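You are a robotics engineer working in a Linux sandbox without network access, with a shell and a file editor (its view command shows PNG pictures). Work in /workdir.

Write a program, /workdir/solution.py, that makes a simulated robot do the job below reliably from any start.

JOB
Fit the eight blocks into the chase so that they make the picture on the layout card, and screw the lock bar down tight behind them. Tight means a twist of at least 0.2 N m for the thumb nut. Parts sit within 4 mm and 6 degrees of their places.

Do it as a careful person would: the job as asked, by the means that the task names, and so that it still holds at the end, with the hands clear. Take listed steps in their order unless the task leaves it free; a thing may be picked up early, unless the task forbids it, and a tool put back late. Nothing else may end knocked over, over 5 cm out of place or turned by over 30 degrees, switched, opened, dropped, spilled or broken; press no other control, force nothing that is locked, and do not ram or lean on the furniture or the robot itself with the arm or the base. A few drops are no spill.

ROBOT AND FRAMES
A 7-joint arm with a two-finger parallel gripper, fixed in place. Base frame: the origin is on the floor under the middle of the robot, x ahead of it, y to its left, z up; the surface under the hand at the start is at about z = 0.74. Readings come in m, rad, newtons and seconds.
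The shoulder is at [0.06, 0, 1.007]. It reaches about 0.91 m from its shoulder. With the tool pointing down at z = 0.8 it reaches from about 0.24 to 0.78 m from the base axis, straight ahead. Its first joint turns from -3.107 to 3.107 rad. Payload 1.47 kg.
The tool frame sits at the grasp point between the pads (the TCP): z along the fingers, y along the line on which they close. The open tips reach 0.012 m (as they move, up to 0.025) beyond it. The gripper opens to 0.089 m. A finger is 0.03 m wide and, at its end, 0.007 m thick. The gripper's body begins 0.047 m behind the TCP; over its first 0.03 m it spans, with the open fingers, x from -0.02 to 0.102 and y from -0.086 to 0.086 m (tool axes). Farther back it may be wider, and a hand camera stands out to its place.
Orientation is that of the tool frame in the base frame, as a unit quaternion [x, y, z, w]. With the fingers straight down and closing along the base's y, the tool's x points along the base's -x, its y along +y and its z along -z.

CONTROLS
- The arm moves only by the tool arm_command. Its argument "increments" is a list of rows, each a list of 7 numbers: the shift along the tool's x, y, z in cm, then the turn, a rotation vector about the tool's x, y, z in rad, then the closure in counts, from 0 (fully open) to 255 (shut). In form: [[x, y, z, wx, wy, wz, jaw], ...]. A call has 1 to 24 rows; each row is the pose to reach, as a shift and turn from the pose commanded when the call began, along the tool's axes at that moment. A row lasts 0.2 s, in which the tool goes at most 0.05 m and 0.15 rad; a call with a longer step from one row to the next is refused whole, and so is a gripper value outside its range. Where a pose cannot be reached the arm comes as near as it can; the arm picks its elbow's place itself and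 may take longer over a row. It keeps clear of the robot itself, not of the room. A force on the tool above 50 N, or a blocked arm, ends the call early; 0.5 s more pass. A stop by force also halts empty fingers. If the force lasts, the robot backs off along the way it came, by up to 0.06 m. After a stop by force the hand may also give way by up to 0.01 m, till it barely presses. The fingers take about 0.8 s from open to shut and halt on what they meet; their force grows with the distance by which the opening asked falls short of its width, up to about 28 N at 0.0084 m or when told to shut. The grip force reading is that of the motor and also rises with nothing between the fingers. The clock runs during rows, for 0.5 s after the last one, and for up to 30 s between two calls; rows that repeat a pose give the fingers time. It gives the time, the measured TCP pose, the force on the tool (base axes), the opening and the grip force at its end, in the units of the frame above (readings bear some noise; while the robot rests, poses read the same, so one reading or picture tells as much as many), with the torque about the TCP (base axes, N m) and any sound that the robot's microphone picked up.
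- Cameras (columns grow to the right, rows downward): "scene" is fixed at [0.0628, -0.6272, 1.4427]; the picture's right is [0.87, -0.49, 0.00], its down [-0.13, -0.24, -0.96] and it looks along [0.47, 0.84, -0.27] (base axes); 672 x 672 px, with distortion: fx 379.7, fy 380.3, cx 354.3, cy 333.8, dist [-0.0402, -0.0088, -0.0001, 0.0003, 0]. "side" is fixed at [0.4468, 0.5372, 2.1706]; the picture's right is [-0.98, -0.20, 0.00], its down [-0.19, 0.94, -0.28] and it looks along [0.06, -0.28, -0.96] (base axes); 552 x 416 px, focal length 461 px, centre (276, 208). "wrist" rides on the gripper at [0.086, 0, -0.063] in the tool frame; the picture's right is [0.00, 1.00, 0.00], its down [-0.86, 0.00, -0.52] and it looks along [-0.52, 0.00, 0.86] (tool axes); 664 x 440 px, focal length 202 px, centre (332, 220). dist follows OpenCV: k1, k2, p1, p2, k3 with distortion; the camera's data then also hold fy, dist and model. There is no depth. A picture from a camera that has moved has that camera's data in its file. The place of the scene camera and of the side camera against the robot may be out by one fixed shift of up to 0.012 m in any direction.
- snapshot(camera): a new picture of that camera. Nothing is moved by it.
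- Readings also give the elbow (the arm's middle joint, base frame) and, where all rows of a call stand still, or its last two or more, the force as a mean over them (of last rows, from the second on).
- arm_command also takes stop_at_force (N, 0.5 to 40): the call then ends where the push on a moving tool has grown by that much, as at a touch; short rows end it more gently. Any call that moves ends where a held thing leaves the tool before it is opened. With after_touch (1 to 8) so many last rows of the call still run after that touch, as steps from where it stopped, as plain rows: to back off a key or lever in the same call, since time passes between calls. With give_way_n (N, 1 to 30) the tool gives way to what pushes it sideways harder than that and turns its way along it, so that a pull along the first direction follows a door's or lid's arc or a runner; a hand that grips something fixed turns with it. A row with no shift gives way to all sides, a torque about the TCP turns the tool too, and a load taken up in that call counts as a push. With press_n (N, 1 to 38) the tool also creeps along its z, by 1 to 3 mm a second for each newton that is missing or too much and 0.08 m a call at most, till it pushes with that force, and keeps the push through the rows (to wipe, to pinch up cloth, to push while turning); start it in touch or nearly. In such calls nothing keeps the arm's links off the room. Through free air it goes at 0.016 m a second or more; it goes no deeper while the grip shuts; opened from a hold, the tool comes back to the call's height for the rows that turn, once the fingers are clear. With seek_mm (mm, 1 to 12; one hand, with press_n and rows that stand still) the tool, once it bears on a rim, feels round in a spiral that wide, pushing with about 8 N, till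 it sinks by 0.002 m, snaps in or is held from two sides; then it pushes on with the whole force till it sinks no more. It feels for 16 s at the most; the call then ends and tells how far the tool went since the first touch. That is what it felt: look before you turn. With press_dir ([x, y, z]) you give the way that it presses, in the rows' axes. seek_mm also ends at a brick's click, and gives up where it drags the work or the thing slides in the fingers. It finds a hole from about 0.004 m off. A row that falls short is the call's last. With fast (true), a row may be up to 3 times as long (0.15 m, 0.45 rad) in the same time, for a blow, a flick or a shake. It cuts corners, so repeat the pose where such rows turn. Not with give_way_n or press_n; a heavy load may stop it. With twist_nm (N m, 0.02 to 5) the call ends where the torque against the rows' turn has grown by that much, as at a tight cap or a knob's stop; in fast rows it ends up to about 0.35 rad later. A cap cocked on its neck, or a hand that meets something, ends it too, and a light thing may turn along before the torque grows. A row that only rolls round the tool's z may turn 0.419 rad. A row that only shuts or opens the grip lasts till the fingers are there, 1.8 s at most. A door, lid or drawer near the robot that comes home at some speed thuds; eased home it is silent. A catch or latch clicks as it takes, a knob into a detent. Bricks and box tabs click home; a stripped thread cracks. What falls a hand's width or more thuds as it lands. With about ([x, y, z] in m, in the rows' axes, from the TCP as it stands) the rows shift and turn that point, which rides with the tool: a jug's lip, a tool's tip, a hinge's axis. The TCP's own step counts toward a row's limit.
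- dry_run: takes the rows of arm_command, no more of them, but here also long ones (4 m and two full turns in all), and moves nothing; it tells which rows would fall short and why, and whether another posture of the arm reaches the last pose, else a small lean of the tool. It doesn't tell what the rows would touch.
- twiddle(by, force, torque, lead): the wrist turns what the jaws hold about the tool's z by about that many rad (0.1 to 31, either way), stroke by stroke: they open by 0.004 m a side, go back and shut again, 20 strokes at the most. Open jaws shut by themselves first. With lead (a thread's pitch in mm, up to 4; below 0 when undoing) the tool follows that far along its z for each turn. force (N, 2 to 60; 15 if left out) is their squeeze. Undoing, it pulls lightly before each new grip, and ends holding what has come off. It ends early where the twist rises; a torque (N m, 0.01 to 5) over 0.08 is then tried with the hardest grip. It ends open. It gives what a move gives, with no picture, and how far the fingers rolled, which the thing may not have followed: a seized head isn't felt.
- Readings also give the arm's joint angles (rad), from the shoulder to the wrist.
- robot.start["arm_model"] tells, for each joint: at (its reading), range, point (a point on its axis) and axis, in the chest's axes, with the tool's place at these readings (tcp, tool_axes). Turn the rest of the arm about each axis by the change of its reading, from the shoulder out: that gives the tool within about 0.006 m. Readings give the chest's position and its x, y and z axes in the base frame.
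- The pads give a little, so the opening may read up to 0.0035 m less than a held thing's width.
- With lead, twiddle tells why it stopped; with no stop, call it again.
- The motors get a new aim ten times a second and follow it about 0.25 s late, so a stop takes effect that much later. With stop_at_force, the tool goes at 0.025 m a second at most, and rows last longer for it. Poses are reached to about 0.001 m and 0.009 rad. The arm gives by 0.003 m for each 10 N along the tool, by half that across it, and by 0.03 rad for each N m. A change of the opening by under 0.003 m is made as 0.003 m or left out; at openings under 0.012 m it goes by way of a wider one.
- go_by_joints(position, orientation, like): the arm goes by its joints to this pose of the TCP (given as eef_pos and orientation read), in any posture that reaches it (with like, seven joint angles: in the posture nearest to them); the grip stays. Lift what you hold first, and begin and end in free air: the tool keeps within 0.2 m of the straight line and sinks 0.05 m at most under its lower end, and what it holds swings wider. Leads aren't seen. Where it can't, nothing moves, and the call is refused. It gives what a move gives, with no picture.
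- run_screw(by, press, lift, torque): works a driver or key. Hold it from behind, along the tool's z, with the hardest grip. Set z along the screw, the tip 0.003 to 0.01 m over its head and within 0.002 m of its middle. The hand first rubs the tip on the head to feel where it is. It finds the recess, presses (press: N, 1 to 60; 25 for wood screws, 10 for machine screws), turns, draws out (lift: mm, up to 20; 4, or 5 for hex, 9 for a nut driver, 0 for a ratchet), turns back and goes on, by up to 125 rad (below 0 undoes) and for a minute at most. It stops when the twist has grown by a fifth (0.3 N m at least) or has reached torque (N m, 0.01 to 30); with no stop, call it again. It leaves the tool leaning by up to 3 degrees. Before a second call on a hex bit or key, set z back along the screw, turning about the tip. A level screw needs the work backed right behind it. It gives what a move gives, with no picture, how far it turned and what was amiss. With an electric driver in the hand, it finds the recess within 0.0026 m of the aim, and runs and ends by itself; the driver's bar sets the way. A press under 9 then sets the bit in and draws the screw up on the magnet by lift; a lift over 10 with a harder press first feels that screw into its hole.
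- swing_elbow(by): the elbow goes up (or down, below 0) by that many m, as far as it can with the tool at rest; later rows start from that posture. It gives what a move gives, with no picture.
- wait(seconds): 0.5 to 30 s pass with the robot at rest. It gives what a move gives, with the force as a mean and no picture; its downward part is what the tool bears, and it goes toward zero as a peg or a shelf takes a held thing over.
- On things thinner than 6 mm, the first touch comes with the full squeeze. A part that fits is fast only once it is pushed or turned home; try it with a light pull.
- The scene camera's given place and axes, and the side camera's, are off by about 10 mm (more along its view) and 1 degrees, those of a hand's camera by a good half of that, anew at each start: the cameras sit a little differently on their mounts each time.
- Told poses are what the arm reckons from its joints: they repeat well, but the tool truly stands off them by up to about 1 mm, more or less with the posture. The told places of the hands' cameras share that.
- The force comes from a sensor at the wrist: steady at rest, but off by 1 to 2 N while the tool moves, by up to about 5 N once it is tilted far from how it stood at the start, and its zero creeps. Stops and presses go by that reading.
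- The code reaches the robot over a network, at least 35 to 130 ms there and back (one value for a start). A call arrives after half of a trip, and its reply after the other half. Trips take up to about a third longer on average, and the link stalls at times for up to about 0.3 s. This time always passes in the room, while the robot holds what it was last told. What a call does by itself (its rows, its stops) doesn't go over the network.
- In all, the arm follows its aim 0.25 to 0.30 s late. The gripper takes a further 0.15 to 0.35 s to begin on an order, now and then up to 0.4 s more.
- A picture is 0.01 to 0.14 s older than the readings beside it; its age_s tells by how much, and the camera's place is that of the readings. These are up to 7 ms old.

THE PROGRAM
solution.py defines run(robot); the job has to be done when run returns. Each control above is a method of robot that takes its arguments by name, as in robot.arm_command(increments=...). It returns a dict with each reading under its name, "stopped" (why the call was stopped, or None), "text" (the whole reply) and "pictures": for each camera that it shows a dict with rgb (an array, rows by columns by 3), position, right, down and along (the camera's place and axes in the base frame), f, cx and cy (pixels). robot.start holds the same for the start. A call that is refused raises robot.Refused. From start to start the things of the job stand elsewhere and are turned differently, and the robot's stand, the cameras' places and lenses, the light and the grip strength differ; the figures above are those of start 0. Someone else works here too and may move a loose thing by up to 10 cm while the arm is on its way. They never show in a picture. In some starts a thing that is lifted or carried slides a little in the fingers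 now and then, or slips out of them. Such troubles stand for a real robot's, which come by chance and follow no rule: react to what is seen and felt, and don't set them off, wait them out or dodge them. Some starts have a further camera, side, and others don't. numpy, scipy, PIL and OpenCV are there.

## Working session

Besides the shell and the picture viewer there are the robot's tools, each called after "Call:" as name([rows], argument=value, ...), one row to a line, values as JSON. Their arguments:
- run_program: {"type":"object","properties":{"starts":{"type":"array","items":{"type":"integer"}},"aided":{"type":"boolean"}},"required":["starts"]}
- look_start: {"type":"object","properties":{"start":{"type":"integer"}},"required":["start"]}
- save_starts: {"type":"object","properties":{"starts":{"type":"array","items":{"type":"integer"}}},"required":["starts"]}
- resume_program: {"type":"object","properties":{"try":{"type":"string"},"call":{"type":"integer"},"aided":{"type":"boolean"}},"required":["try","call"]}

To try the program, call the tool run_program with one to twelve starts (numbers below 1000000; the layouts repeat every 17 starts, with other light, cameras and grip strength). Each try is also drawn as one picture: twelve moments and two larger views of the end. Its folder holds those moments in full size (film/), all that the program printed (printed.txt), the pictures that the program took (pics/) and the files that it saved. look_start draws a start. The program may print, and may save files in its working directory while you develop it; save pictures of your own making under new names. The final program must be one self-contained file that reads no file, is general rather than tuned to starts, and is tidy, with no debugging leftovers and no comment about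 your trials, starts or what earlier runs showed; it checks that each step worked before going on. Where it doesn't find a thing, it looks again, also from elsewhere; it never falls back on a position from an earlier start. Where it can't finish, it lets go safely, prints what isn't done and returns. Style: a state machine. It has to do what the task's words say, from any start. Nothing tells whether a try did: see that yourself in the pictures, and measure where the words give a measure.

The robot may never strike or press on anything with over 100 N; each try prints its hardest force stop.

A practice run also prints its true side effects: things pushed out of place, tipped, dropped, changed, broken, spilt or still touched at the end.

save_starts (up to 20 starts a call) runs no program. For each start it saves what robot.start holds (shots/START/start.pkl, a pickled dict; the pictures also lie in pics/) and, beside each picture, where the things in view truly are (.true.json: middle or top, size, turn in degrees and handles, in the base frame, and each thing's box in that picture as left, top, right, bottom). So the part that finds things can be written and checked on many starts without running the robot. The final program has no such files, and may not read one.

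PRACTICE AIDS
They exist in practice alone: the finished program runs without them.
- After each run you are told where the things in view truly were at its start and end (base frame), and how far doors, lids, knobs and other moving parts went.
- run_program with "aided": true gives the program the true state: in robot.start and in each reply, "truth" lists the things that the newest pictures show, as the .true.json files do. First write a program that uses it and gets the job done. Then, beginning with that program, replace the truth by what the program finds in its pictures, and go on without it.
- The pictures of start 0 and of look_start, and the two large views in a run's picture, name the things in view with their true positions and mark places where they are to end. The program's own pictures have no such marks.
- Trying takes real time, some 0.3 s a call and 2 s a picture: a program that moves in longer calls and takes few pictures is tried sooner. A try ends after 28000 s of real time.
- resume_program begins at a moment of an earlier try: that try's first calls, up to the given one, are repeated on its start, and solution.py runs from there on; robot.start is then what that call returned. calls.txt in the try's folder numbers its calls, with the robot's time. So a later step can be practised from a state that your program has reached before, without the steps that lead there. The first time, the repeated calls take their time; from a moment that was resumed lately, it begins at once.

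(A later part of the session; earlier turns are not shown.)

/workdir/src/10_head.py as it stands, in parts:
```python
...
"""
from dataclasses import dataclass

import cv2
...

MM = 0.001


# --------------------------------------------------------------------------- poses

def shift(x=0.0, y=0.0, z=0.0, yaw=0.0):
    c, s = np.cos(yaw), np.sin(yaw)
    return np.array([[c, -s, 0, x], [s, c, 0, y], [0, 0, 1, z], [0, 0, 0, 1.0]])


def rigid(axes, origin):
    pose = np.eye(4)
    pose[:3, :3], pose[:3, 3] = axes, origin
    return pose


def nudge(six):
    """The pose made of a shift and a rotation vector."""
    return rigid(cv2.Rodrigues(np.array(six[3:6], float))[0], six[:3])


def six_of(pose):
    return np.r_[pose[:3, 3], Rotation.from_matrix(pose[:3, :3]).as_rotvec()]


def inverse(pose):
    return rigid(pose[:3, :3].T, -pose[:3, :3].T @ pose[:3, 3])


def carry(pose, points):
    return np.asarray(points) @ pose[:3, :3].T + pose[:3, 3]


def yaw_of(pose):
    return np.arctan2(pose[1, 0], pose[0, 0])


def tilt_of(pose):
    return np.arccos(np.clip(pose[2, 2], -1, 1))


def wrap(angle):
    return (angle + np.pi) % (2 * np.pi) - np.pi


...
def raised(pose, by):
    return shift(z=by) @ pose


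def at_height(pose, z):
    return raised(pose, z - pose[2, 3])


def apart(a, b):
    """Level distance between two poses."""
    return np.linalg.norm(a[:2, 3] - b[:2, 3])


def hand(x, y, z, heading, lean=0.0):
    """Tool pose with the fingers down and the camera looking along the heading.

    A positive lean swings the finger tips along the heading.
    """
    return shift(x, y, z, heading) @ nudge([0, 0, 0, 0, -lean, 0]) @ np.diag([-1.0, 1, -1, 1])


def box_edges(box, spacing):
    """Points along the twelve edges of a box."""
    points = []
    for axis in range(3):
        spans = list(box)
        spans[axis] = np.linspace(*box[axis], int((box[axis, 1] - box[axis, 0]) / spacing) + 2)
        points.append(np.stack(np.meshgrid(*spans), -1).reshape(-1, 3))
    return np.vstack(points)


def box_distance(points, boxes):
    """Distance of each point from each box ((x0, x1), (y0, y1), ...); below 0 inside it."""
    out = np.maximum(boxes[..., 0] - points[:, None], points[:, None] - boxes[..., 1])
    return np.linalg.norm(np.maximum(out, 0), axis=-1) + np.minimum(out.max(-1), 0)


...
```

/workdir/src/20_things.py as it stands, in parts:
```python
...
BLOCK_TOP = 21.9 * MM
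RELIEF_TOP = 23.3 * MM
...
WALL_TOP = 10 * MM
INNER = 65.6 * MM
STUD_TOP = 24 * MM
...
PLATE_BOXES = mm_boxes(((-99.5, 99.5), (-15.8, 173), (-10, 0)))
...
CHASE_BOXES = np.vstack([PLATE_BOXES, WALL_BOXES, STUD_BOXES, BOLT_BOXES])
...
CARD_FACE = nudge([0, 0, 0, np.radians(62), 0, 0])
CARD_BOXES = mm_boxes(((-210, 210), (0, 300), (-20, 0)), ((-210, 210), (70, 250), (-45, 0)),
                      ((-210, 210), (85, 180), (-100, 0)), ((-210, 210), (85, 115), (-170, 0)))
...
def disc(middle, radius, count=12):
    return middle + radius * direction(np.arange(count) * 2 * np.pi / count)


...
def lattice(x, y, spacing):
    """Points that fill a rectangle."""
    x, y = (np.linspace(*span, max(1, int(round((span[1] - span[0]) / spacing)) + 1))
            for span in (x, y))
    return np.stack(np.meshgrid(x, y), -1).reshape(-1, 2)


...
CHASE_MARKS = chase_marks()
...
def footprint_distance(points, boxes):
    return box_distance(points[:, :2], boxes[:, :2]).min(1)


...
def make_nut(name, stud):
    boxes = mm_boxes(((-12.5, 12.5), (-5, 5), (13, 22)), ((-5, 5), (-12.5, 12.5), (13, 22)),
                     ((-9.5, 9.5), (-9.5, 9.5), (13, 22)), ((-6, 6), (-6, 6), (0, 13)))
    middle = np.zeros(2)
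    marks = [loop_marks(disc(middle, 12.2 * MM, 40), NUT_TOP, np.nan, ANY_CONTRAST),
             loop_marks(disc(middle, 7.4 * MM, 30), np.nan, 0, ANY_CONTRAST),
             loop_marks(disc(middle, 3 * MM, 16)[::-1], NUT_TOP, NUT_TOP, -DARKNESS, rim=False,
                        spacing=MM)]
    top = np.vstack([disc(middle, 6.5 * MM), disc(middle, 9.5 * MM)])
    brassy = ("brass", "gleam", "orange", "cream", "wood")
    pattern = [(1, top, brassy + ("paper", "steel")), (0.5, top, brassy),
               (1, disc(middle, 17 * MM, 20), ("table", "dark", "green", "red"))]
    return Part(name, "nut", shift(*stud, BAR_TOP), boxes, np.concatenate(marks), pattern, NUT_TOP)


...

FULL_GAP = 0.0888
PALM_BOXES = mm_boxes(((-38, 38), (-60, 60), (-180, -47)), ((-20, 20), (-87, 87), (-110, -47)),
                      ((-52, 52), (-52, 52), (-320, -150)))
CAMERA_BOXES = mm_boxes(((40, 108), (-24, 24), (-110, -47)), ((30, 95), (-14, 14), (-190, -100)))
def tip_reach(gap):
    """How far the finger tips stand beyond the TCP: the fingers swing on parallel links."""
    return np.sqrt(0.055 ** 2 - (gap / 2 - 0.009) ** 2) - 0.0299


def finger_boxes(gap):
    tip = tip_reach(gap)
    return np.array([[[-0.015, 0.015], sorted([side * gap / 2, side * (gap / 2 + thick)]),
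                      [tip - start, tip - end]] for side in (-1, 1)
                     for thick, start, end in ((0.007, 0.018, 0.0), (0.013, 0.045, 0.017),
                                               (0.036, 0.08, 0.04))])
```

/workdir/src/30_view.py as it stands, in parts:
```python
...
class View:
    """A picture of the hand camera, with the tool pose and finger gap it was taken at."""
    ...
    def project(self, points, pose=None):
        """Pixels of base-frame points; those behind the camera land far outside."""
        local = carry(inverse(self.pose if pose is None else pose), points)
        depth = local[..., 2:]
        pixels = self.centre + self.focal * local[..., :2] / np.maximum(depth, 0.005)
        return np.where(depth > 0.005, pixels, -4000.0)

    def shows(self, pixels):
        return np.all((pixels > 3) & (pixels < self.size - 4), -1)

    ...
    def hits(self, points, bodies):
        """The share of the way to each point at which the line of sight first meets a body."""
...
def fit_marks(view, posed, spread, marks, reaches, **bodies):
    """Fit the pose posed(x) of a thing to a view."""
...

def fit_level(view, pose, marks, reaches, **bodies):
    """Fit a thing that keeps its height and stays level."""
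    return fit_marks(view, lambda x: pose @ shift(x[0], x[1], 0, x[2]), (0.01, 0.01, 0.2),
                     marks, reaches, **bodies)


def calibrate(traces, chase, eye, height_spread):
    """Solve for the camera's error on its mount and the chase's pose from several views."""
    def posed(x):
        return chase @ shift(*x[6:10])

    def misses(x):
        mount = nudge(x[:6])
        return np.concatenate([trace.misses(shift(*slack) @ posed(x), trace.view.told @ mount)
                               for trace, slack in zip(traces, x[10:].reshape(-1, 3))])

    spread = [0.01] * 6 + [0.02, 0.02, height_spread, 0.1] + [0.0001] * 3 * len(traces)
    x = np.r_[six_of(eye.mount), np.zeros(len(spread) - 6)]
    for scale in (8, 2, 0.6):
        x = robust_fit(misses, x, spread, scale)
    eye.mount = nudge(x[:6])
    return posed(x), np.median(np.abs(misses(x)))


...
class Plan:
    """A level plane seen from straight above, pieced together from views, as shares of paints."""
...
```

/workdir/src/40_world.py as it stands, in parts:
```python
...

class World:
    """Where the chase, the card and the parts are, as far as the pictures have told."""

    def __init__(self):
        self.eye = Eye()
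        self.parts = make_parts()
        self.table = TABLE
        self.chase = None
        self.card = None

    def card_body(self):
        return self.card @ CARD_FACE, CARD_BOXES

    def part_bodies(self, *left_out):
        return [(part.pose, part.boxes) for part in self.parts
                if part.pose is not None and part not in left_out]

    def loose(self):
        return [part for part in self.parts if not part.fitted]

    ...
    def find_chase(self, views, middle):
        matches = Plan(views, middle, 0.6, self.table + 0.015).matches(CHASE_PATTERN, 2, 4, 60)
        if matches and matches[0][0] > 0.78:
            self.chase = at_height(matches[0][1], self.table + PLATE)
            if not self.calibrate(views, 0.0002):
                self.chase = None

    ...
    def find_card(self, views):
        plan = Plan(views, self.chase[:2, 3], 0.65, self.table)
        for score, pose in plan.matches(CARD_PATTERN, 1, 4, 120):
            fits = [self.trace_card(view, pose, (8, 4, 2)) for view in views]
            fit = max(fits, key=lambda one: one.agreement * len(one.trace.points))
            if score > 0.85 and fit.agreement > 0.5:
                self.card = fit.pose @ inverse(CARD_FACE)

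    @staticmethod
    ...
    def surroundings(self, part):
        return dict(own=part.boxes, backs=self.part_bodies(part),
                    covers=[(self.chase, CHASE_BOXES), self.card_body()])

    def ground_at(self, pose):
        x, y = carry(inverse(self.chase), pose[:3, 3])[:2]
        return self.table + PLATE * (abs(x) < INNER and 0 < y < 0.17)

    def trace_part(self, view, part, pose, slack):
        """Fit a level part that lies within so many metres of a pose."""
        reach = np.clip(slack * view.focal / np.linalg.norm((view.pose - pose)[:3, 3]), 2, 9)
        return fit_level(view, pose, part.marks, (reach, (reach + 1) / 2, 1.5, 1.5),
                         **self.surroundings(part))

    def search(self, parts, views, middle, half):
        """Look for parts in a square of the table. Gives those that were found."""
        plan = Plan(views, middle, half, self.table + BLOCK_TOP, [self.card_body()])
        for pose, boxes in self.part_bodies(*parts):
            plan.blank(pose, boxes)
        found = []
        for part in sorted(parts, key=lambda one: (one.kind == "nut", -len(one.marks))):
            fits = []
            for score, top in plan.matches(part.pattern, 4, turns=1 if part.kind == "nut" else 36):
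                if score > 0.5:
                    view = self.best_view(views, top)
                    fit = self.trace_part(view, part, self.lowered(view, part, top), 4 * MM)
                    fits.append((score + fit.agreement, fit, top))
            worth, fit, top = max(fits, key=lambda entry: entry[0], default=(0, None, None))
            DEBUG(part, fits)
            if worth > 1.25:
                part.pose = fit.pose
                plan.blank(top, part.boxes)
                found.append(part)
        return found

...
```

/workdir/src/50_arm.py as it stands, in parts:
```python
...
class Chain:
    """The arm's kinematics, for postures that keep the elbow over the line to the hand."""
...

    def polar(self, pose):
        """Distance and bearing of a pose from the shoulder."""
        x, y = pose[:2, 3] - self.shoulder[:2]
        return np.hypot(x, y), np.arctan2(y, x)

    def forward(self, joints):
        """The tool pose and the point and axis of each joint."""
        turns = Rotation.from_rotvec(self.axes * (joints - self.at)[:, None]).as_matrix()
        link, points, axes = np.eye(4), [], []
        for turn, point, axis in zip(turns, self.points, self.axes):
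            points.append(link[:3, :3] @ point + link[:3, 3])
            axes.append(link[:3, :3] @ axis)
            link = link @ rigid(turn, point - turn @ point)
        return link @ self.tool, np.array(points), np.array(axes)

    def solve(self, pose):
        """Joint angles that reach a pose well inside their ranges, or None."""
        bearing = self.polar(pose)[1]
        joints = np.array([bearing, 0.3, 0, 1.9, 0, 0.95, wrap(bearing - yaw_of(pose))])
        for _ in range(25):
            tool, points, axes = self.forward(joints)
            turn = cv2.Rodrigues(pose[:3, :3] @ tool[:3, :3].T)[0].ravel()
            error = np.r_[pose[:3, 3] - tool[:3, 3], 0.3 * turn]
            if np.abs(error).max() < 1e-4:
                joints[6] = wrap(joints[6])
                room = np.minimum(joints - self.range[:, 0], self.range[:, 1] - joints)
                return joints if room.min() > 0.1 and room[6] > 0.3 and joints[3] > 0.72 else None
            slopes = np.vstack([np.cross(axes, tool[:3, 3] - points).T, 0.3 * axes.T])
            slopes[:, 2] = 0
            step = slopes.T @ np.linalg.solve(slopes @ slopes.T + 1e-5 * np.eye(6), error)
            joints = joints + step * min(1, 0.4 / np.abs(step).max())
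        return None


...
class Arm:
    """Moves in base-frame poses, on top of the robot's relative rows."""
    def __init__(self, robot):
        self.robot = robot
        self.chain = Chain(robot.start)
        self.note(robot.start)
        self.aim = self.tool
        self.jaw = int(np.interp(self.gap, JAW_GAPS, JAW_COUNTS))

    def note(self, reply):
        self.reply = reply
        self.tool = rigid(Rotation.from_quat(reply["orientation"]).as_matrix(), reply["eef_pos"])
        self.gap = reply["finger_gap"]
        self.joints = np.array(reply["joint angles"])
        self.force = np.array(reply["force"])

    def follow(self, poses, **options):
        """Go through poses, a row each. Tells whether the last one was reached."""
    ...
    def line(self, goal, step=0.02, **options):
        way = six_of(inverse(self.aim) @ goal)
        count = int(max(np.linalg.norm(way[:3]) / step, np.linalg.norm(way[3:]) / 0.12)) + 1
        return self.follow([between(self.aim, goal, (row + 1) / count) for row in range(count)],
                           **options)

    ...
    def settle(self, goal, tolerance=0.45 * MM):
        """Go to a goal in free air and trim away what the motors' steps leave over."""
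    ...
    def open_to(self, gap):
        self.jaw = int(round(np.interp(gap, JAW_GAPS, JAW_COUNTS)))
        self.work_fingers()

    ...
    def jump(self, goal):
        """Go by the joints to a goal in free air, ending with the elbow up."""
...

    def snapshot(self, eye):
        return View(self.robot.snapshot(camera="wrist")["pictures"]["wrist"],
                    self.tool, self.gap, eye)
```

View /workdir/view/a.png

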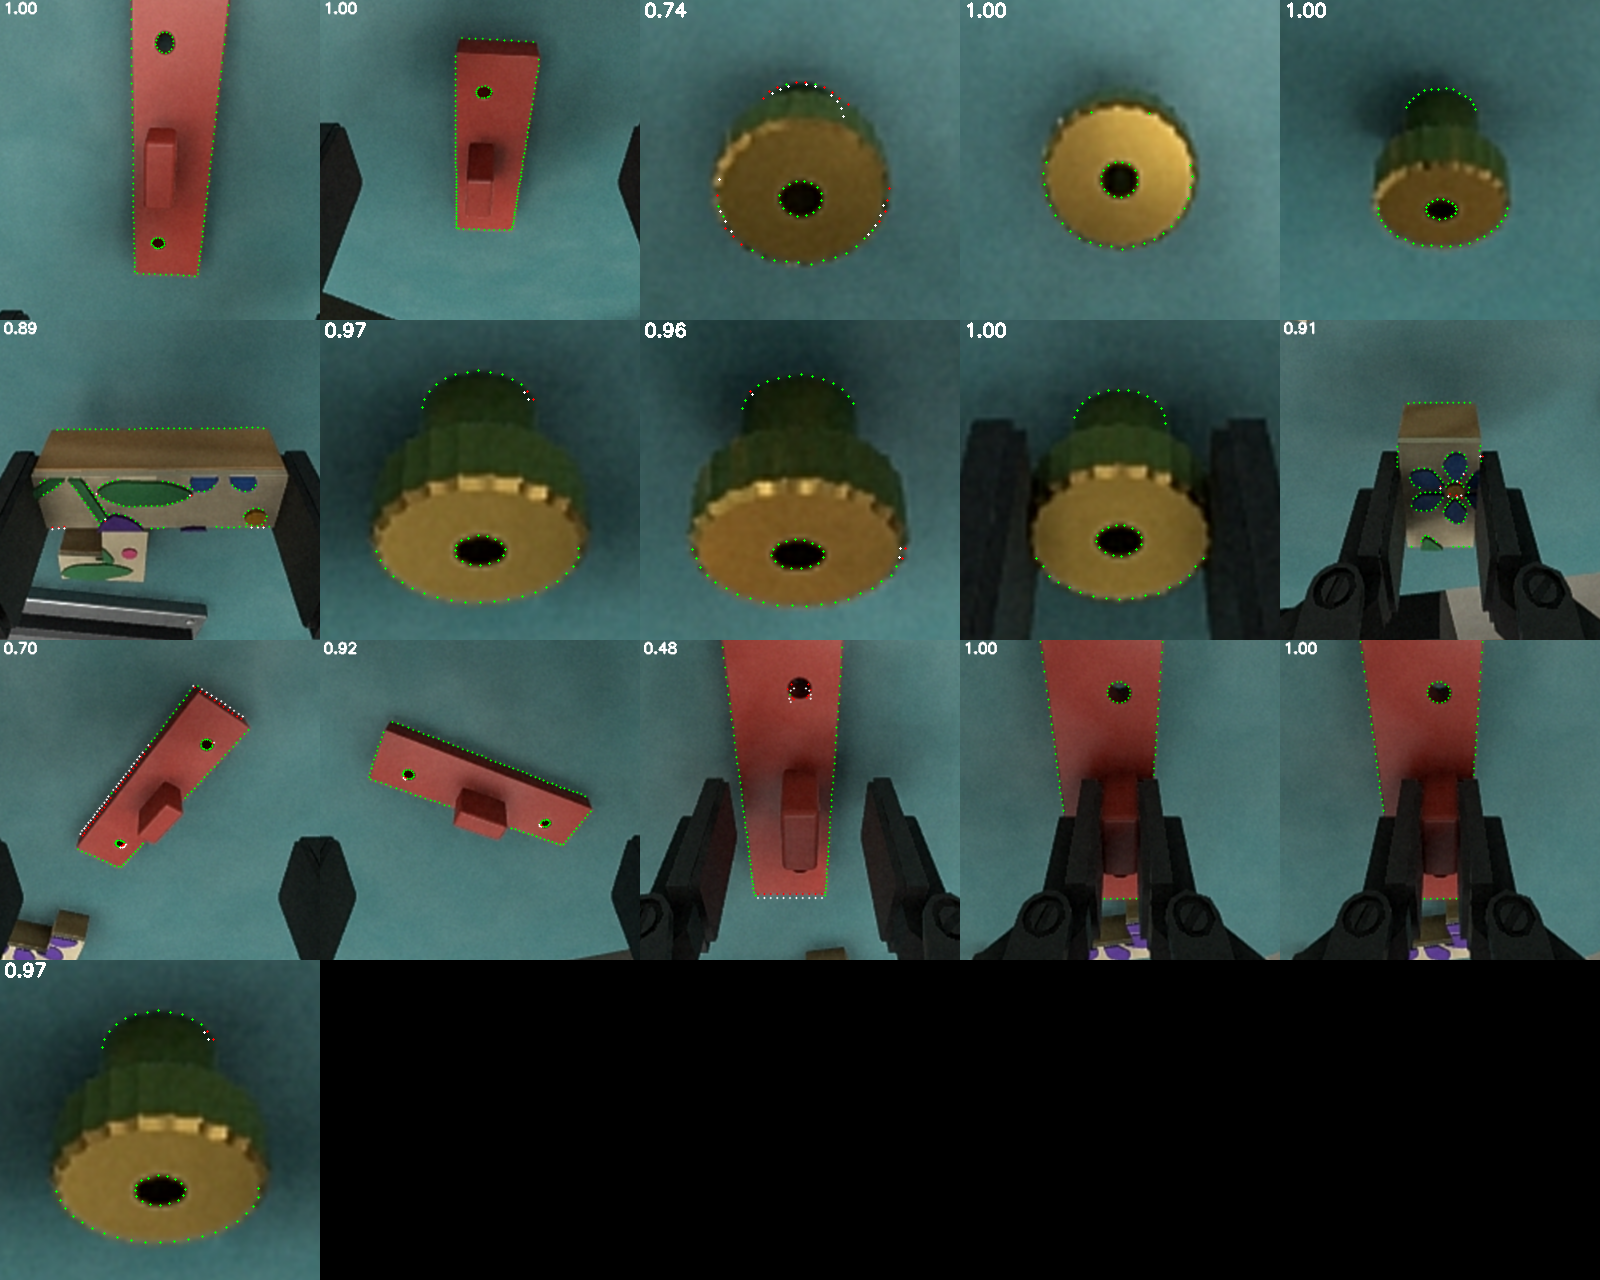

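```bash
cd /workdir; python3 - <<'E'
s=open('src/20_things.py').read()
s=s.replace("12.2 * MM, 40","12.35 * MM, 40").replace("7.4 * MM, 30","7.6 * MM, 30").replace("disc(middle, 3 * MM, 16)","disc(middle, 3.1 * MM, 16)")
s=s.replace('("table", "dark", "green", "red"))]','("table", "dark", "red"))]')
s+='''

@lru_cache(maxsize=None)
def hand_points(gap_mm):
    """Points on the outside of the whole hand, close together on the finger tips."""
    boxes = np.vstack([finger_boxes(gap_mm * MM), PALM_BOXES, CAMERA_BOXES])
    return np.vstack([box_edges(box, 4 * MM if box[2, 1] > 0.01 else 0.025) for box in boxes])


def tips_at(point, yaw, gap, lean=0.0):
    """The tool pose that puts the finger tips at a point, with the camera on the side of yaw."""
    return shift(*point, yaw) @ nudge([0, 0, 0, 0, lean, 0]) @ DOWN @ shift(z=-tip_reach(gap))


@dataclass
class Grip:
    """A way to hold a part: the tool's pose in the part's frame and the gap when shut."""
    tool: np.ndarray
    width: float
    cost: float
    opening: float = 0.0
    set_back: float = 0.0


def pinches(boxes):
    """The (middle, camera side, width, cost) of pinches on two opposite walls of some boxes."""
    balance = boxes[:, :2].mean((0, 2))
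    for axis in (0, 1):
        across, along = boxes[:, axis], boxes[:, 1 - axis]
        for place in np.arange(along.mean(1).min() - 6 * MM, along.mean(1).max() + 7 * MM, 2 * MM):
            near = (along[:, 0] < place + 17 * MM) & (along[:, 1] > place - 17 * MM)
            low, high = across[near].min(), across[near].max()
            pad = place + np.arange(-14.5, 15) * MM
            under = (along[:, :1] <= pad) & (pad <= along[:, 1:])
            faced = (under[across[:, 0] < low + MM].any(0) & under[across[:, 1] > high - MM].any(0))
            if faced.sum() >= min(19, np.ptp(along) / MM - 1):
                middle = np.roll([(low + high) / 2, place], axis)
                cost = 0.3 * abs(place - balance[1 - axis]) + (30 - faced.sum()) * MM
                for side in (0.5, 1.5):
                    yield middle, (side + axis / 2) * np.pi, high - low, cost


def grips_of(part, leans=(0.0,)):
    if part.kind == "nut":
        ways = [((0, 0), yaw, 26 * MM, 0.0) for yaw in np.arange(24) * np.pi / 12]
    else:
        ways = list(pinches(part.boxes if part.kind == "block" else part.boxes[1:]))
    height = {"block": 12.5, "bar": 19, "nut": 14.5}[part.kind] * MM
    return [Grip(tips_at([*middle, height], yaw, width, lean), width, cost + 0.1 * abs(lean))
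            for middle, yaw, width, cost in ways for lean in leans]
'''
s=s.replace("FULL_GAP = 0.0888\n","FULL_GAP = 0.0888\nDOWN = np.diag([1.0, -1, -1, 1])\n")
open('src/20_things.py','w').write(s)
s=open('src/10_head.py').read()
a=s.index("def hand(");b=s.index("def box_edges")
s=s[:a]+s[b:]
s=s.replace("from dataclasses import dataclass\n","from dataclasses import dataclass, replace\nfrom functools import lru_cache\n")
s=s.replace("MM = 0.001\n",'''MM = 0.001


class Trouble(Exception):
    """A step did not go as meant; the state machine looks again and goes on from there."""
''')
open('src/10_head.py','w').write(s)
s=open('src/30_view.py').read()
a=s.index("def fit_level");b=s.index("def calibrate")
s=s[:a]+'''def fit_level(view, pose, marks, reaches, spread=0.01, **bodies):
    """Fit a thing that stays level and, but for the arm's own error, at its height."""
    return fit_marks(view, lambda x: pose @ shift(*x), (spread, spread, 0.4 * MM, 20 * spread),
                     marks, reaches, **bodies)


'''+s[b:]
open('src/30_view.py','w').write(s)

s=open('src/50_arm.py').read()
a=s.index("    def polar(");b=s.index("    def forward(")
s=s[:a]+'''    def polar(self, pose):
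        """A tool pose as distance, bearing, height, twist of the wrist and two angles of lean."""
        x, y = pose[:2, 3] - self.shoulder[:2]
        upright = shift(yaw=-np.arctan2(y, x)) @ pose @ DOWN
        lean = np.cross([0, 0, 1], upright[:3, 2]) / np.sinc(tilt_of(upright) / np.pi)
        twist = yaw_of(nudge([0, 0, 0, *-lean]) @ upright)
        return np.array([np.hypot(x, y), np.arctan2(y, x), pose[2, 3], twist, *lean[:2]])

    def posed(self, polar):
        distance, bearing, height, twist, *lean = polar
        return (shift(*self.shoulder[:2], 0, bearing) @ nudge([distance, 0, height, *lean, 0])
                @ shift(yaw=twist) @ DOWN)

    def sweep(self, start, goal):
        """Poses, a row apart, on the way round the shoulder between two polar poses."""
        way = np.abs(goal - start)
        length = np.linalg.norm([way[0], way[1] * max(start[0], goal[0]), way[2]])
        turn = abs((goal - start)[[1, 3]].sum()) + np.linalg.norm(way[4:]) + 0.5 * way[1]
        count = int(max(length / 0.03, turn / 0.12)) + 1
        return [self.posed(start + (goal - start) * (row + 1) / count) for row in range(count)]

'''+s[b:]
s=s.replace('''        bearing = self.polar(pose)[1]
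        joints = np.array([bearing, 0.3, 0, 1.9, 0, 0.95, wrap(bearing - yaw_of(pose))])
''','''        _, bearing, _, twist, _, _ = self.polar(pose)
        joints = np.array([bearing, 0.3, 0, 1.9, 0, 0.95, -twist])
''')
a=s.index("    def snapshot(")
s=s[:a]+'''    def snapshot(self, eye):
        """A view of the hand camera, taken once the arm is at rest."""
        for _ in range(3):
            view = View(self.robot.snapshot(camera="wrist")["pictures"]["wrist"],
                        self.tool, self.gap, eye)
            if np.linalg.norm(view.told[:3, 3] - carry(self.tool, self.camera)) < 0.4 * MM:
                break
            self.note(self.robot.wait(seconds=0.5))
        return view
'''
s=s.replace('''        self.aim = self.tool
        self.jaw''','''        self.aim = self.tool
        self.camera = carry(inverse(self.tool), robot.start["pictures"]["wrist"]["position"])
        self.jaw''')
open('src/50_arm.py','w').write(s)

s=open('src/40_world.py').read()
s=s.replace("            DEBUG(part, fits)\n","")
s=s.replace("        self.card = None\n","        self.card = None\n        self.table_plan = None\n",1)
s=s.replace('''            if score > 0.85 and fit.agreement > 0.5:
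                self.card = fit.pose @ inverse(CARD_FACE)
''','''            if score > 0.85 and fit.agreement > 0.5:
                self.card, self.table_plan = fit.pose @ inverse(CARD_FACE), plan
''')
s=s.replace('''        return fit_level(view, pose, part.marks, (reach''','''        pose = pose if part.fitted else at_height(pose, self.ground_at(pose))
        return fit_level(view, pose, part.marks, (reach''')
s+='''
    def in_sight(self, view, part):
        """Whether a view shows enough of a part's place to tell if the part is there."""
        face = np.vstack([points for _, points, _ in part.pattern[:-1]])
        face = carry(part.pose, np.c_[face, np.full(len(face), part.face)])
        shown = view.shows(view.project(face)) & (view.hits(face, [view.gripper]) > 1)
        sight = view.pose[:3, 3] - face.mean(0)
        distance = np.linalg.norm(sight)
        return shown.mean() > 0.6 and distance < 0.26 and sight[2] > 0.45 * distance

    def follow_chase(self, view):
        """Take up the arm's small error at this posture by seeing the chase where it shows."""
        fit = fit_level(view, self.chase, CHASE_MARKS, (3, 1.5, 1.5), MM, backs=self.part_bodies())
        if fit.agreement > 0.6 and len(fit.trace.points) > 50:
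            change = fit.pose @ inverse(self.chase)
            self.chase = fit.pose
            for part in self.parts:
                if part.fitted:
                    part.pose = change @ part.pose

    def observe(self, view, held=None):
        """Bring the places of the parts near the hand up to date. Gives those that were seen."""
        if apart(view.tool, self.chase @ shift(0, 0.08)) < 0.13:
            self.follow_chase(view)
        seen = []
        for part in self.parts:
            if part is not held and part.pose is not None and self.in_sight(view, part):
                fit = self.trace_part(view, part, part.pose, (1.5 if part.fitted else 4) * MM)
                if fit.agreement > 0.7:
                    part.pose = fit.pose
                    seen.append(part)
                elif not part.fitted:
                    part.pose = None
        unseen = [part for part in self.loose() if part not in seen and part is not held]
        return seen + self.search(unseen, [view], view.tool[:2, 3], 0.16, 1.4)

    # Room for the hand

    def room(self, tool, gap, left_out=(), cargo=None):
        """How far the hand, and the points of a cargo in its frame, stay from everything."""
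        points = hand_points(round(gap / MM))
        points = carry(tool, points if cargo is None else np.vstack([points, cargo]))
        card, boxes = self.card_body()
        least = min(box_distance(carry(inverse(card), points), boxes).min() - CARD_MARGIN,
                    HEIGHT_WORTH[2] * (points[:, 2].min() - self.table))
        low = points[points[:, 2] < self.table + 0.07]
        for pose, boxes in [(self.chase, CHASE_BOXES)] + self.part_bodies(*left_out):
            if len(low) and apart(pose, tool) < 0.3:
                least = min(least, box_distance(carry(inverse(pose), low) * HEIGHT_WORTH,
                                                boxes * HEIGHT_WORTH[:, None]).min())
        return least

    def on_table(self, spot, margin):
        plan = self.table_plan
        cells = np.rint((disc(spot, margin) - plan.origin) / plan.STEP).astype(int)
        return (cells.min() >= 0 and cells.max() < len(plan.table)
                and plan.table[cells[:, 0], cells[:, 1]].all())
'''
s=s.replace("def search(self, parts, views, middle, half):","def search(self, parts, views, middle, half, least_worth):").replace("if worth > 1.25:","if worth > least_worth:")
s=s.replace('''        plan = Plan(views, middle, half, self.table + BLOCK_TOP, [self.card_body()])
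''','''        if not parts:
            return []
        plan = Plan(views, middle, half, self.table + BLOCK_TOP, [self.card_body()])
''')
s=s.replace('''key=lambda one: (one.kind == "nut", -len(one.marks))):''','''key=lambda one: (one.kind == "nut", -len(one.marks),
                                                   one.pose is not None)):''')
s=s.replace("class World:",'''CARD_MARGIN = 8 * MM
HEIGHT_WORTH = np.array([1, 1, 1.5])


class World:''')
open('src/40_world.py','w').write(s)
E
cat > src/60_plan.py <<'E'


# --------------------------------------------------------------------------- planning

CARRY_HEIGHT = 45 * MM
FINGER_ROOM = 2.5 * MM
RELEASE = 7 * MM
SET_BACK = 14 * MM
LEANS = (0.0, -0.2, 0.2, -0.35, 0.35, -0.5, 0.5)


def body_points(boxes, spacing=0.013):
    return np.vstack([box_edges(box, spacing) for box in boxes])


class Planner:
    """Chooses grips, spots and ways that the arm reaches and that touch nothing."""

    def __init__(self, world, chain):
        self.world, self.chain = world, chain

    def lifted(self, part_pose):
        return at_height(part_pose, self.world.table + CARRY_HEIGHT)

    def workable(self, part, pose, grip, opening):
        """Whether the hand can come down on a part at a pose and work its fingers there."""
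        tool, above = pose @ grip.tool, self.lifted(pose) @ grip.tool
        return (abs(self.chain.polar(tool)[3]) < 2.7
                and all(self.world.room(tool, gap, [part]) > FINGER_ROOM
                        for gap in (opening, (opening + grip.width) / 2, grip.width))
                and self.chain.solve(tool) is not None and self.chain.solve(above) is not None)

    def goal(self, part, grip):
        return self.world.chase @ shift(y=grip.set_back) @ part.home

    def fitting_grips(self, part):
        """The grips with which a part can be put in its place, the best first."""
        grips = grips_of(part)
        if part.kind == "block":
            grips += [replace(grip, set_back=SET_BACK, cost=grip.cost + 0.02) for grip in grips]
        grips = [grip for grip in grips
                 if self.workable(part, self.goal(part, grip), grip, grip.width + RELEASE)]
        return sorted(grips, key=lambda grip: grip.cost)

    def pick(self, part, pose, grips):
        """The best of some grips that can be taken on a part at a pose, with its opening."""
        def effort(grip):
            return grip.cost + 2 * MM * abs(self.chain.polar(pose @ grip.tool)[3]) ** 1.5

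        for spare in (14 * MM, 8 * MM):
            for grip in sorted(grips, key=effort):
                opening = min(grip.width + spare, FULL_GAP)
                if self.workable(part, pose, grip, opening):
                    return replace(grip, opening=opening)
        return None

    def free_spot(self, part, grip, near):
        """A pose on the open table where a held part can be put down and taken up anew."""
        world = self.world
        grips = grips_of(part) if part.kind == "nut" else self.fitting_grips(part) or grips_of(part)
        size = np.abs(part.boxes[:, :2]).max()
        spots = sorted(world.chase[:2, 3] + lattice((-0.5, 0.5), (-0.5, 0.5), 0.02),
                       key=lambda spot: np.linalg.norm(spot - near[:2, 3]))
        bodies = world.part_bodies(part) + [(world.chase, PLATE_BOXES)]
        for spot in spots:
            distance, bearing = self.chain.polar(shift(*spot) @ DOWN)[:2]
            point = np.array([[*spot, world.table]])
            if (0.33 < distance < 0.62 and world.on_table(spot, size + 0.04)
                    and all(footprint_distance(carry(inverse(pose), point), boxes) > size + 0.035
                            for pose, boxes in bodies)
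                    and box_distance(carry(inverse(world.card_body()[0]), point),
                                     CARD_BOXES).min() > size + 0.05):
                for twist in (0, 0.8, -0.8, 1.6, -1.6):
                    pose = shift(*point[0], bearing + twist - yaw_of(grip.tool))
                    if (self.workable(part, pose, grip, grip.width + RELEASE)
                            and self.pick(part, pose, grips)):
                        return pose
        raise Trouble(f"no free spot for the {part.name}")

    def route(self, start, goal, gap, held=None, cargo=None):
        """Poses from a start to a goal; where the card is in the way they pass near the robot."""
        def room(pose):
            return self.world.room(pose, gap, [held], cargo)

        need = min(0.012, room(start) - 2 * MM, room(goal) - 2 * MM)
        first, last = self.chain.polar(start), self.chain.polar(goal)
        ways = [[first, last]]
        for distance in (0.55, 0.48, 0.41, 0.34):
            inner = [np.r_[min(distance, end[0]), end[1:]] for end in (first, last)]
            ways.append([first, *inner, last])
        for way in ways:
            poses = [pose for leg in zip(way, way[1:]) for pose in self.chain.sweep(*leg)]
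            if all(room(pose) > need for pose in poses):
                return poses
        raise Trouble("no clear way for the hand")

    def entry(self, part, set_back):
        """The offset from its place at which a block passes its neighbours with most room."""
        world = self.world
        offsets = lattice((-3 * MM, 3 * MM), (set_back, set_back + 5 * MM), 0.25 * MM)
        own = np.unique(body_points(part.boxes)[:, :2], axis=0) + part.home[:2, 3]
        room = np.full(len(offsets), 2.5 * MM)
        for other in world.parts:
            if other.fitted:
                local = inverse(other.pose) @ world.chase
                points = (offsets[:, None] + own).reshape(-1, 2) @ local[:2, :2].T + local[:2, 3]
                room = np.minimum(room, footprint_distance(points, other.boxes)
                                  .reshape(len(offsets), -1).min(1))
        wanted = np.array([0, set_back + 2.5 * MM])
        return offsets[np.argmax(room - 0.1 * np.abs(offsets - wanted).sum(1))]

    def pusher(self, part):
        """The tool pose with the shut fingers just behind a block in the chase."""
        world = self.world
        back = part.boxes[:, 1, 1].max()
        row = part.boxes[part.boxes[:, 1, 1] > back - MM][:, 0]
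        places = np.arange(row.min() + 4 * MM, row.max() - 4 * MM, 2 * MM)
        for place in sorted(places, key=lambda x: abs(x - part.boxes[:, 0].mean())):
            point = carry(inverse(world.chase) @ part.pose, [place, back + 10 * MM, 0])
            for yaw in (0, np.pi):
                tool = world.chase @ tips_at([*point[:2], 12.5 * MM], yaw, 0.0)
                if world.room(tool, 0.0, [part]) > FINGER_ROOM and self.chain.solve(tool) is not None:
                    return tool
        raise Trouble(f"no room to push the {part.name}")
E
cat > src/70_job.py <<'E'


# --------------------------------------------------------------------------- the job

SURVEY_HEIGHT = 1.07


class Job:
    """The state machine: each state is a method that returns the next one."""

    def __init__(self, robot):
        self.arm = Arm(robot)
        self.chain = self.arm.chain
        self.world = World()
        self.planner = Planner(self.world, self.chain)
        self.part = None
        self.grip = None
        self.aside = False
        self.hold = None
        self.searches = 0

    def run(self):
        state, troubles = self.locate, 0
        while state is not None:
            try:
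                state = state()
            except (Trouble, self.arm.robot.Refused) as trouble:
                troubles += 1
                print(f"Trouble: {trouble}")
                state = self.recover if troubles < 30 else None

    # Moving and looking

    def look(self):
        return self.arm.snapshot(self.world.eye)

    def holding(self):
        return self.hold is not None and abs(self.arm.gap - self.grip.width) < 5 * MM

    def check_hold(self):
        if self.hold is not None and not self.holding():
            raise Trouble(f"the {self.part.name} slipped out of the fingers")

    def go(self, poses):
        arrived = self.arm.follow(poses + poses[-1:])
        self.check_hold()
        if not arrived:
            raise Trouble(f"the arm was stopped: {self.arm.reply['stopped']}")

    def travel(self, goal):
        held = cargo = None
        if self.hold is not None:
            held, cargo = self.part, carry(self.hold, body_points(self.part.boxes))
        self.go(self.planner.route(self.arm.aim, goal, self.arm.gap, held, cargo))

    def feel(self, goal, force=3.0):
        met = self.arm.feel(goal, force)
        self.check_hold()
        return met

    def rise(self):
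        """Go straight up till the finger tips, and what they hold, pass over everything."""
        lowest = carry(self.arm.tool, hand_points(round(self.arm.gap / MM)))[:, 2].min()
        if self.hold is not None:
            lowest = (self.arm.tool @ self.hold)[2, 3]
        short = self.world.table + CARRY_HEIGHT - lowest
        if short > 3 * MM:
            self.arm.line(raised(self.arm.aim, short), 0.008)
            self.check_hold()

    def station(self, bearing, distance=0.5, height=SURVEY_HEIGHT):
        return self.chain.posed([distance, bearing, height, 0, 0, -0.45])

    def chase_bearing(self):
        return self.chain.polar(self.world.chase @ DOWN)[1]

    # States

    def locate(self):
        """Find the chase and the card from high up."""
        arm, world, views = self.arm, self.world, []
        arm.line(at_height(arm.aim, max(arm.aim[2, 3], SURVEY_HEIGHT + 0.02)))
        first = self.chain.polar(arm.aim)[1]
        arm.jump(self.station(first, 0.42, SURVEY_HEIGHT + 0.02))

        def view_from(bearing):
            self.go(self.chain.sweep(self.chain.polar(arm.aim),
                                     self.chain.polar(self.station(bearing, 0.46))))
            views.append(self.look())

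        for turn in (0, 0.5, -0.5, -1.0, 1.0, 1.5, -1.5):
            view_from(first + turn)
            world.eye.balance(views[0])
            world.find_chase(views, arm.tool[:2, 3])
            if world.chase is not None:
                break
        else:
            raise Trouble("the chase was not found")
        for turn in (-0.55, 0.55, 0):
            view_from(self.chase_bearing() + turn)
        world.eye.balance(views[-1])
        world.calibrate(views, 0.2 * MM)
        world.find_card(views)
        if world.card is None:
            raise Trouble("the layout card was not found")
        self.overview = views
        return self.calibrate

    def calibrate(self):
        """See the chase from several sides, to learn how the camera sits on the hand."""
        world, views = self.world, list(self.overview)
        for point, yaw, lean in (((0, 0.03, 0.09), np.pi / 2, -0.45), ((0, 0.04, 0.05), np.pi / 2, 0),
                                 ((-0.01, 0.07, 0.05), 0, 0), ((0.05, 0.07, 0.07), 0, -0.45),
                                 ((0.01, 0.07, 0.05), np.pi, 0),
                                 ((-0.05, 0.07, 0.07), np.pi, -0.45)):
            tool = world.chase @ tips_at(point, yaw, FULL_GAP, lean)
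            if world.room(tool, FULL_GAP) > 0.01 and self.chain.solve(tool) is not None:
                self.travel(tool)
                views.append(self.look())
        if not (world.calibrate(views, 3 * MM) and world.calibrate(views, 3 * MM)):
            raise Trouble("the views of the chase disagree")
        world.find_card(self.overview)
        world.search(world.parts, self.overview, world.chase[:2, 3], 0.65, 1.25)
        return self.choose

    def survey(self):
        """Look over the table for the parts whose places are not known."""
        world = self.world
        self.searches += 1
        distance, height = ((0.46, SURVEY_HEIGHT), (0.4, 0.95), (0.58, 1.0))[self.searches % 3]
        views = []
        for turn in (0, 0.5, 1.0, -0.5, -1.0):
            tool = self.station(self.chase_bearing() + turn, distance, height)
            if world.room(tool, self.arm.gap) > 0.015:
                self.travel(tool)
                views.append(self.look())
                lost = [part for part in world.loose() if part.pose is None]
                world.search(lost, views, world.chase[:2, 3], 0.65, 1.25)
                if self.part.pose is not None:
                    break
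        return self.choose

    def choose(self):
        """Take the next part, and a grip that fits it or at least moves it to a better spot."""
        world, planner = self.world, self.planner
        if not world.loose():
            return self.finish
        self.part = part = world.loose()[0]
        if part.pose is None:
            return self.survey
        if part.kind == "nut":
            self.grip = planner.pick(part, part.pose, grips_of(part))
        else:
            self.grip = planner.pick(part, part.pose, planner.fitting_grips(part))
        self.aside = self.grip is None
        if self.aside:
            near = [other for other in world.loose()
                    if other.pose is not None and apart(other.pose, part.pose) < 0.12]
            for self.part in sorted(near, key=lambda other: apart(other.pose, part.pose)):
                self.grip = planner.pick(self.part, self.part.pose, grips_of(self.part, LEANS))
                if self.grip is not None:
                    break
            else:
                raise Trouble(f"the fingers cannot get at the {part.name}")
        return self.approach

    def approach(self):
        """Hover over the part and see that it, and the room around it, are as planned."""
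        part, planned = self.part, self.part.pose
        self.travel(self.planner.lifted(planned) @ self.grip.tool)
        self.arm.open_to(self.grip.opening)
        if part not in self.world.observe(self.look()):
            part.pose = None
            return self.choose
        if part.kind == "nut":
            part.pose = shift(*part.pose[:3, 3], yaw_of(planned))
        if (apart(part.pose, planned) > 0.01 or abs(wrap(yaw_of(part.pose) - yaw_of(planned))) > 0.2
                or not self.planner.workable(part, part.pose, self.grip, self.grip.opening)):
            return self.choose
        return self.grasp

    def grasp(self):
        arm, world, part, grip = self.arm, self.world, self.part, self.grip
        tool = part.pose @ grip.tool
        arm.line(at_height(tool, arm.aim[2, 3]))
        if arm.feel(tool, 4.0, 4 * MM):
            raise Trouble(f"the fingers met something on the way down to the {part.name}")
        arm.settle(tool, 0.7 * MM)
        fit = world.trace_part(self.look(), part, part.pose, 2 * MM)
        if fit.agreement < 0.6 or apart(fit.pose, part.pose) > 2.5 * MM:
            raise Trouble(f"the {part.name} has been moved")
        arm.open_to(0)
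        if abs(arm.gap - grip.width) > 3 * MM:
            raise Trouble(f"the fingers did not shut on the {part.name}")
        fit = world.trace_part(self.look(), part, fit.pose, 2 * MM)
        part.pose = fit.pose
        self.hold = inverse(arm.tool) @ fit.pose
        self.rise()
        return self.set_aside if self.aside else self.bring

    def see_hold(self, view):
        """Measure how the held part sits in the fingers; it can slide and swing between them."""
        part, before = self.part, self.hold
        pivot = shift(z=tip_reach(self.grip.width) - 5 * MM)
        bodies = self.world.surroundings(part)

        def fit_from(start, reaches):
            return fit_marks(view, lambda x: view.tool @ pivot @ nudge(x) @ inverse(pivot) @ start,
                             (5 * MM, 0.1 * MM, 5 * MM, 0.003, 0.1, 0.003), part.marks, reaches,
                             **bodies)

        fit = fit_from(before, (2, 1.5))
        if fit.agreement < 0.8:
            fits = [fit_from(pivot @ nudge([x, 0, z, 0, swing, 0]) @ inverse(pivot) @ before,
                             (6, 3, 1.5, 1.5))
                    for x in (0, -4 * MM, 4 * MM) for z in (0, 4 * MM) for swing in (0, -0.15, 0.15)]
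            fit = max(fits + [fit], key=lambda one: one.agreement)
        if fit.agreement < 0.6:
            return False
        self.hold = inverse(view.tool) @ fit.pose
        part.pose = fit.pose
        return True

    def bring(self):
        """Carry the part over its place and measure it there, together with the chase."""
        world, part = self.world, self.part
        if part.kind == "nut":
            self.hold = self.hold @ shift(yaw=yaw_of(inverse(self.hold)) - self.nut_side())
        self.travel(self.planner.lifted(self.planner.goal(part, self.grip)) @ inverse(self.hold))
        view = self.look()
        if not self.see_hold(view):
            return self.set_aside
        world.observe(view, part)
        self.grip = replace(self.grip, tool=inverse(self.hold))
        if tilt_of(self.grip.tool @ DOWN) > 0.1:
            return self.set_aside
        return {"block": self.seat_block, "bar": self.seat_bar, "nut": self.start_nut}[part.kind]

    def nut_side(self):
        return 0.0 if self.part.home[0, 3] > 0 else np.pi

    def held_at(self, x, y, z):
        """The tool pose that has the held part at an offset from its place in the chase."""
        return self.world.chase @ shift(x, y, z) @ self.part.home @ inverse(self.hold)

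    def held_offset(self):
        return (inverse(self.world.chase @ self.part.home) @ self.arm.tool @ self.hold)[:3, 3]

    def slide(self, way, force):
        """Move along the chase's axes till something is met."""
        return self.feel(shift(*self.world.chase[:3, :3] @ way) @ self.arm.aim, force)

    def seat_block(self):
        arm, part, back = self.arm, self.part, self.grip.set_back
        x, y = self.planner.entry(part, back)
        side = 1 if part.home[0, 3] > 0 else -1
        arm.settle(self.held_at(x, y, RELIEF_TOP + 2 * MM))
        if self.feel(self.held_at(x, y, WALL_TOP + 3 * MM)):
            raise Trouble(f"the {part.name} caught on a neighbour")
        if abs(part.home[0, 3] + part.boxes[:, 0]).max() > INNER - 2 * MM:
            x = -0.3 * side * MM
        self.feel(self.held_at(x, y, WALL_TOP + 3 * MM), 6.0)
        if self.feel(self.held_at(x, y, 2 * MM), 5.0):
            raise Trouble(f"the {part.name} caught on the chase")
        if not back:
            self.slide([0, -y - 4 * MM, 0], 5.0)
            self.slide([0, MM, 0], 5.0)
        self.slide([side * 4 * MM, 0, 0], 4.0)
        if not back:
            self.slide([0, -3 * MM, 0], 5.0)
        self.slide([0, 0, -4 * MM], 4.0)
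        self.let_go()
        return self.inspect

    def let_go(self):
        self.part.pose = shift(*(self.arm.tool @ self.hold)[:3, 3], yaw_of(self.arm.tool @ self.hold))
        self.hold = None
        self.arm.open_to(self.grip.width + RELEASE)
        self.rise()

    def offset_of(self, part):
        return six_of(inverse(self.world.chase @ part.home) @ part.pose)

    def inspect(self):
        """See whether the part lies in its place."""
        part = self.part
        self.arm.open_to(FULL_GAP)
        if part not in self.world.observe(self.look()):
            raise Trouble(f"the {part.name} is not where it was put")
        x, y, _, _, _, turn = self.offset_of(part)
        if abs(x) < 2.5 * MM and abs(y) < 1.2 * MM + 2 * MM * (y < 0) and abs(turn) < 0.05:
            part.fitted = True
            return self.choose
        if part.kind == "block" and abs(x) < 4 * MM and 0 < y < 0.02 and abs(turn) < 0.12:
            return self.push_home
        raise Trouble(f"the {part.name} lies beside its place")

    def push_home(self):
        arm, part = self.arm, self.part
        tool = self.planner.pusher(part)
        arm.open_to(0)
        self.travel(raised(tool, 0.025))
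        arm.settle(raised(tool, 0.013))
        if self.feel(tool):
            raise Trouble(f"the fingers met something behind the {part.name}")
        self.slide([0, -self.offset_of(part)[1] - 8 * MM, 0], 7.0)
        self.slide([0, 2 * MM, 0], 7.0)
        part.pose = self.world.chase @ part.home
        self.rise()
        arm.line(shift(*(part.pose - arm.aim)[:2, 3]) @ arm.aim)
        return self.inspect

    def seat_bar(self):
        self.arm.settle(self.held_at(0, 0, STUD_TOP + 1.5 * MM), 0.35 * MM)
        self.feel(self.held_at(0, 0, -3 * MM), 8.0)
        if self.held_offset()[2] > 2 * MM:
            raise Trouble("the lock bar caught on the way down")
        self.let_go()
        return self.inspect

    def start_nut(self):
        return None

    def set_aside(self):
        """Put the held part down on a free spot of the table."""
        arm, part = self.arm, self.part
        self.grip = replace(self.grip, tool=inverse(self.hold))
        spot = self.planner.free_spot(part, self.grip, arm.tool)
        self.travel(self.planner.lifted(spot) @ self.grip.tool)
        view = self.look()
        self.see_hold(view)
        self.world.observe(view, part)
        tool = spot @ inverse(self.hold)
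        arm.line(raised(tool, 0.03))
        self.feel(raised(tool, -4 * MM), 4.0)
        self.let_go()
        return self.choose

    def recover(self):
        """Get clear and look at how things lie now."""
        if self.holding():
            self.rise()
            return self.bring
        if self.hold is not None:
            self.hold, self.part.pose = None, None
        if self.arm.gap < self.grip.width + 3 * MM:
            self.arm.open_to(self.grip.width + RELEASE)
        self.rise()
        self.arm.line(raised(self.arm.aim, 0.02))
        self.arm.open_to(FULL_GAP)
        self.world.observe(self.look())
        return self.choose

    def finish(self):
        return None


def run(robot):
    Job(robot).run()
E
cat > dev/debug.py <<'E'


# ---- development only
import pickle as _pk, time as _tm, traceback as _tb
np.set_printoptions(suppress=True, linewidth=200, precision=1)
_LOG = []; _S = dict(job=None, truth=None, calls=0, state='')
def _mm(pose): return np.round(six_of(pose) * [1e3, 1e3, 1e3, 57.3, 57.3, 57.3], 1)
class _Spy:
    def __init__(s, r): s._r = r
    def __getattr__(s, n):
        a = getattr(s._r, n)
        if n in ('start', 'Refused'): return a
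        def f(*x, **k):
            o = a(*x, **k); _S['calls'] += 1
            if n == 'snapshot': _S['truth'] = o.get('truth'); _S['pic'] = dict(o['pictures']['wrist'])
            j = _S['job']
            if n not in ('snapshot',) and (o.get('stopped') or any(q in k for q in ('stop_at_force', 'press_n', 'twist_nm', 'torque'))):
                where = ''
                if j.world.chase is not None and j.part is not None:
                    T = rigid(Rotation.from_quat(o['orientation']).as_matrix(), o['eef_pos'])
                    where = _mm(inverse(j.world.chase @ j.part.home) @ T @ (j.hold if j.hold is not None else DOWN))
                    F = np.array(o['force']) @ j.world.chase[:3, :3]
                    st = (o.get('stopped') or '')
                    print(f"    #{_S['calls']} {n[:4]} {where} F{F} gap {o['finger_gap']*1e3:.1f}", 'TOUCH' if 'changed by as much' in st else st[:150])
            return o
        return f
_look = Job.look
def look(s):
    v = _look(s); w = s.world
    _LOG.append(dict(tag=_S['state'], pic=_S['pic'], p=v.tool[:3, 3], R=v.tool[:3, :3], gap=s.arm.gap, q=s.arm.joints, truth=_S['truth'], call=_S['calls'],
                     mount=w.eye.mount, gains=w.eye.gains, chase=w.chase, card=w.card, table=w.table, hold=s.hold, part=s.part and s.part.name, width=s.grip and s.grip.width,
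                     poses=[(p.pose, p.fitted) for p in w.parts]))
    return v
Job.look = look
_see = Job.see_hold
def see_hold(s, view):
    h = s.hold; ok = _see(s, view); print('    hold', ok, 'change', _mm(inverse(h) @ s.hold)); return ok
Job.see_hold = see_hold
def _wrap(name):
    f = getattr(Job, name)
    def g(s):
        _S['state'] = name
        if name not in ('choose',): print(f"[{s.arm.reply['clock']:.0f}s #{_S['calls']} v{len(_LOG)}] {name} {s.part.name if s.part else ''}", (f'w{s.grip.width*1e3:.0f} back{s.grip.set_back*1e3:.0f} aside{int(s.aside)} {_mm(s.grip.tool@DOWN)}' if name == 'grasp' else ''), (f'q {np.round(s.arm.joints,1)}' if name in('grasp','seat_block') else ''))
        r = f(s)
        if name == 'calibrate': print('    mount', _mm(s.world.eye.mount), 'table %.4f' % s.world.table, 'card', _mm(inverse(s.world.chase) @ s.world.card), 'missing', [p.name for p in s.world.parts if p.pose is None])
        if name == 'inspect' and s.part.pose is not None: print('    offset', _mm(inverse(s.world.chase @ s.part.home) @ s.part.pose))
        return r
    setattr(Job, name, g)
for _n in 'locate calibrate survey choose approach grasp bring seat_block seat_bar start_nut screw_nut inspect push_home set_aside recover finish give_up right_part'.split():
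    if hasattr(Job, _n): _wrap(_n)
def run(robot):
    job = Job(_Spy(robot)); _S['job'] = job; t0 = _tm.process_time()
    try: job.run()
    except Exception: print('CRASH', _tb.format_exc())
    finally:
        w = job.world
        print('cpu', round(_tm.process_time() - t0), 'views', len(_LOG))
        if w.chase is not None: print('CHASE', *np.round([*w.chase[:3, 3], yaw_of(w.chase)], 5).tolist())
        _pk.dump(_LOG, open('log.pkl', 'wb'))
E
cat > dev/mk.sh <<'E'
cd /workdir; cat src/*.py dev/debug.py $1 > solution.py; python3 -c "import solution"
E
sh dev/mk.sh; cd dev; python3 - <<'E'
from lib import *
w=World();mount,gains,w.chase,w.card=pickle.load(open('cal_23.pkl','rb'))
st=pickle.load(open('../shots/6/start.pkl','rb'));pl=Planner(w,Chain(st))
for p in w.parts[:9]:
    t0=time.time();G=pl.fitting_grips(p)
    print(p.name,len(G),round(time.time()-t0,2),[(np.round(carry(p.home,g.tool[:3,3])[:2]*1e3).astype(int).tolist(),round(np.degrees(yaw_of(g.tool))),round(g.width*1e3),round(g.set_back*1e3),round(g.cost*1e3)) for g in G[:4]])
    p.pose=w.chase@p.home;p.fitted=True
E
```

```text
short block 94 0.23 [([-40, 13], 180, 26, 0, 0), ([-40, 13], 0, 26, 0, 0), ([-38, 13], 180, 26, 0, 0), ([-38, 13], 0, 26, 0, 0)]
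small square block 4 0.04 [([6, 13], 180, 26, 0, 10), ([6, 13], 0, 26, 0, 10), ([6, 13], 180, 26, 14, 30), ([6, 13], 0, 26, 14, 30)]
corner block 36 0.12 [([50, 26], 180, 52, 0, 6), ([50, 26], 0, 52, 0, 6), ([52, 26], 180, 52, 0, 7), ([52, 26], 0, 52, 0, 7)]
long block 74 0.27 [([-26, 45], 90, 78, 0, 10), ([-26, 39], 180, 26, 14, 20), ([-26, 39], 0, 26, 14, 20), ([-28, 39], 180, 26, 14, 21)]
branch block 17 0.1 [([26, 71], 90, 78, 0, 12), ([26, 63], 90, 78, 14, 25), ([26, 65], 90, 78, 14, 26), ([26, 67], 90, 78, 14, 27)]
zigzag block 15 0.09 [([-13, 97], 90, 52, 0, 14), ([-32, 78], 180, 52, 14, 30), ([-32, 78], 0, 52, 14, 30), ([-13, 95], 90, 52, 14, 31)]
large square block 0 0.12 []
hook block 18 0.18 [([-22, 117], 180, 26, 14, 23), ([-22, 117], 0, 26, 14, 23), ([-20, 117], 180, 26, 14, 24), ([-20, 117], 0, 26, 14, 24)]
lock bar 0 0.03 []
```

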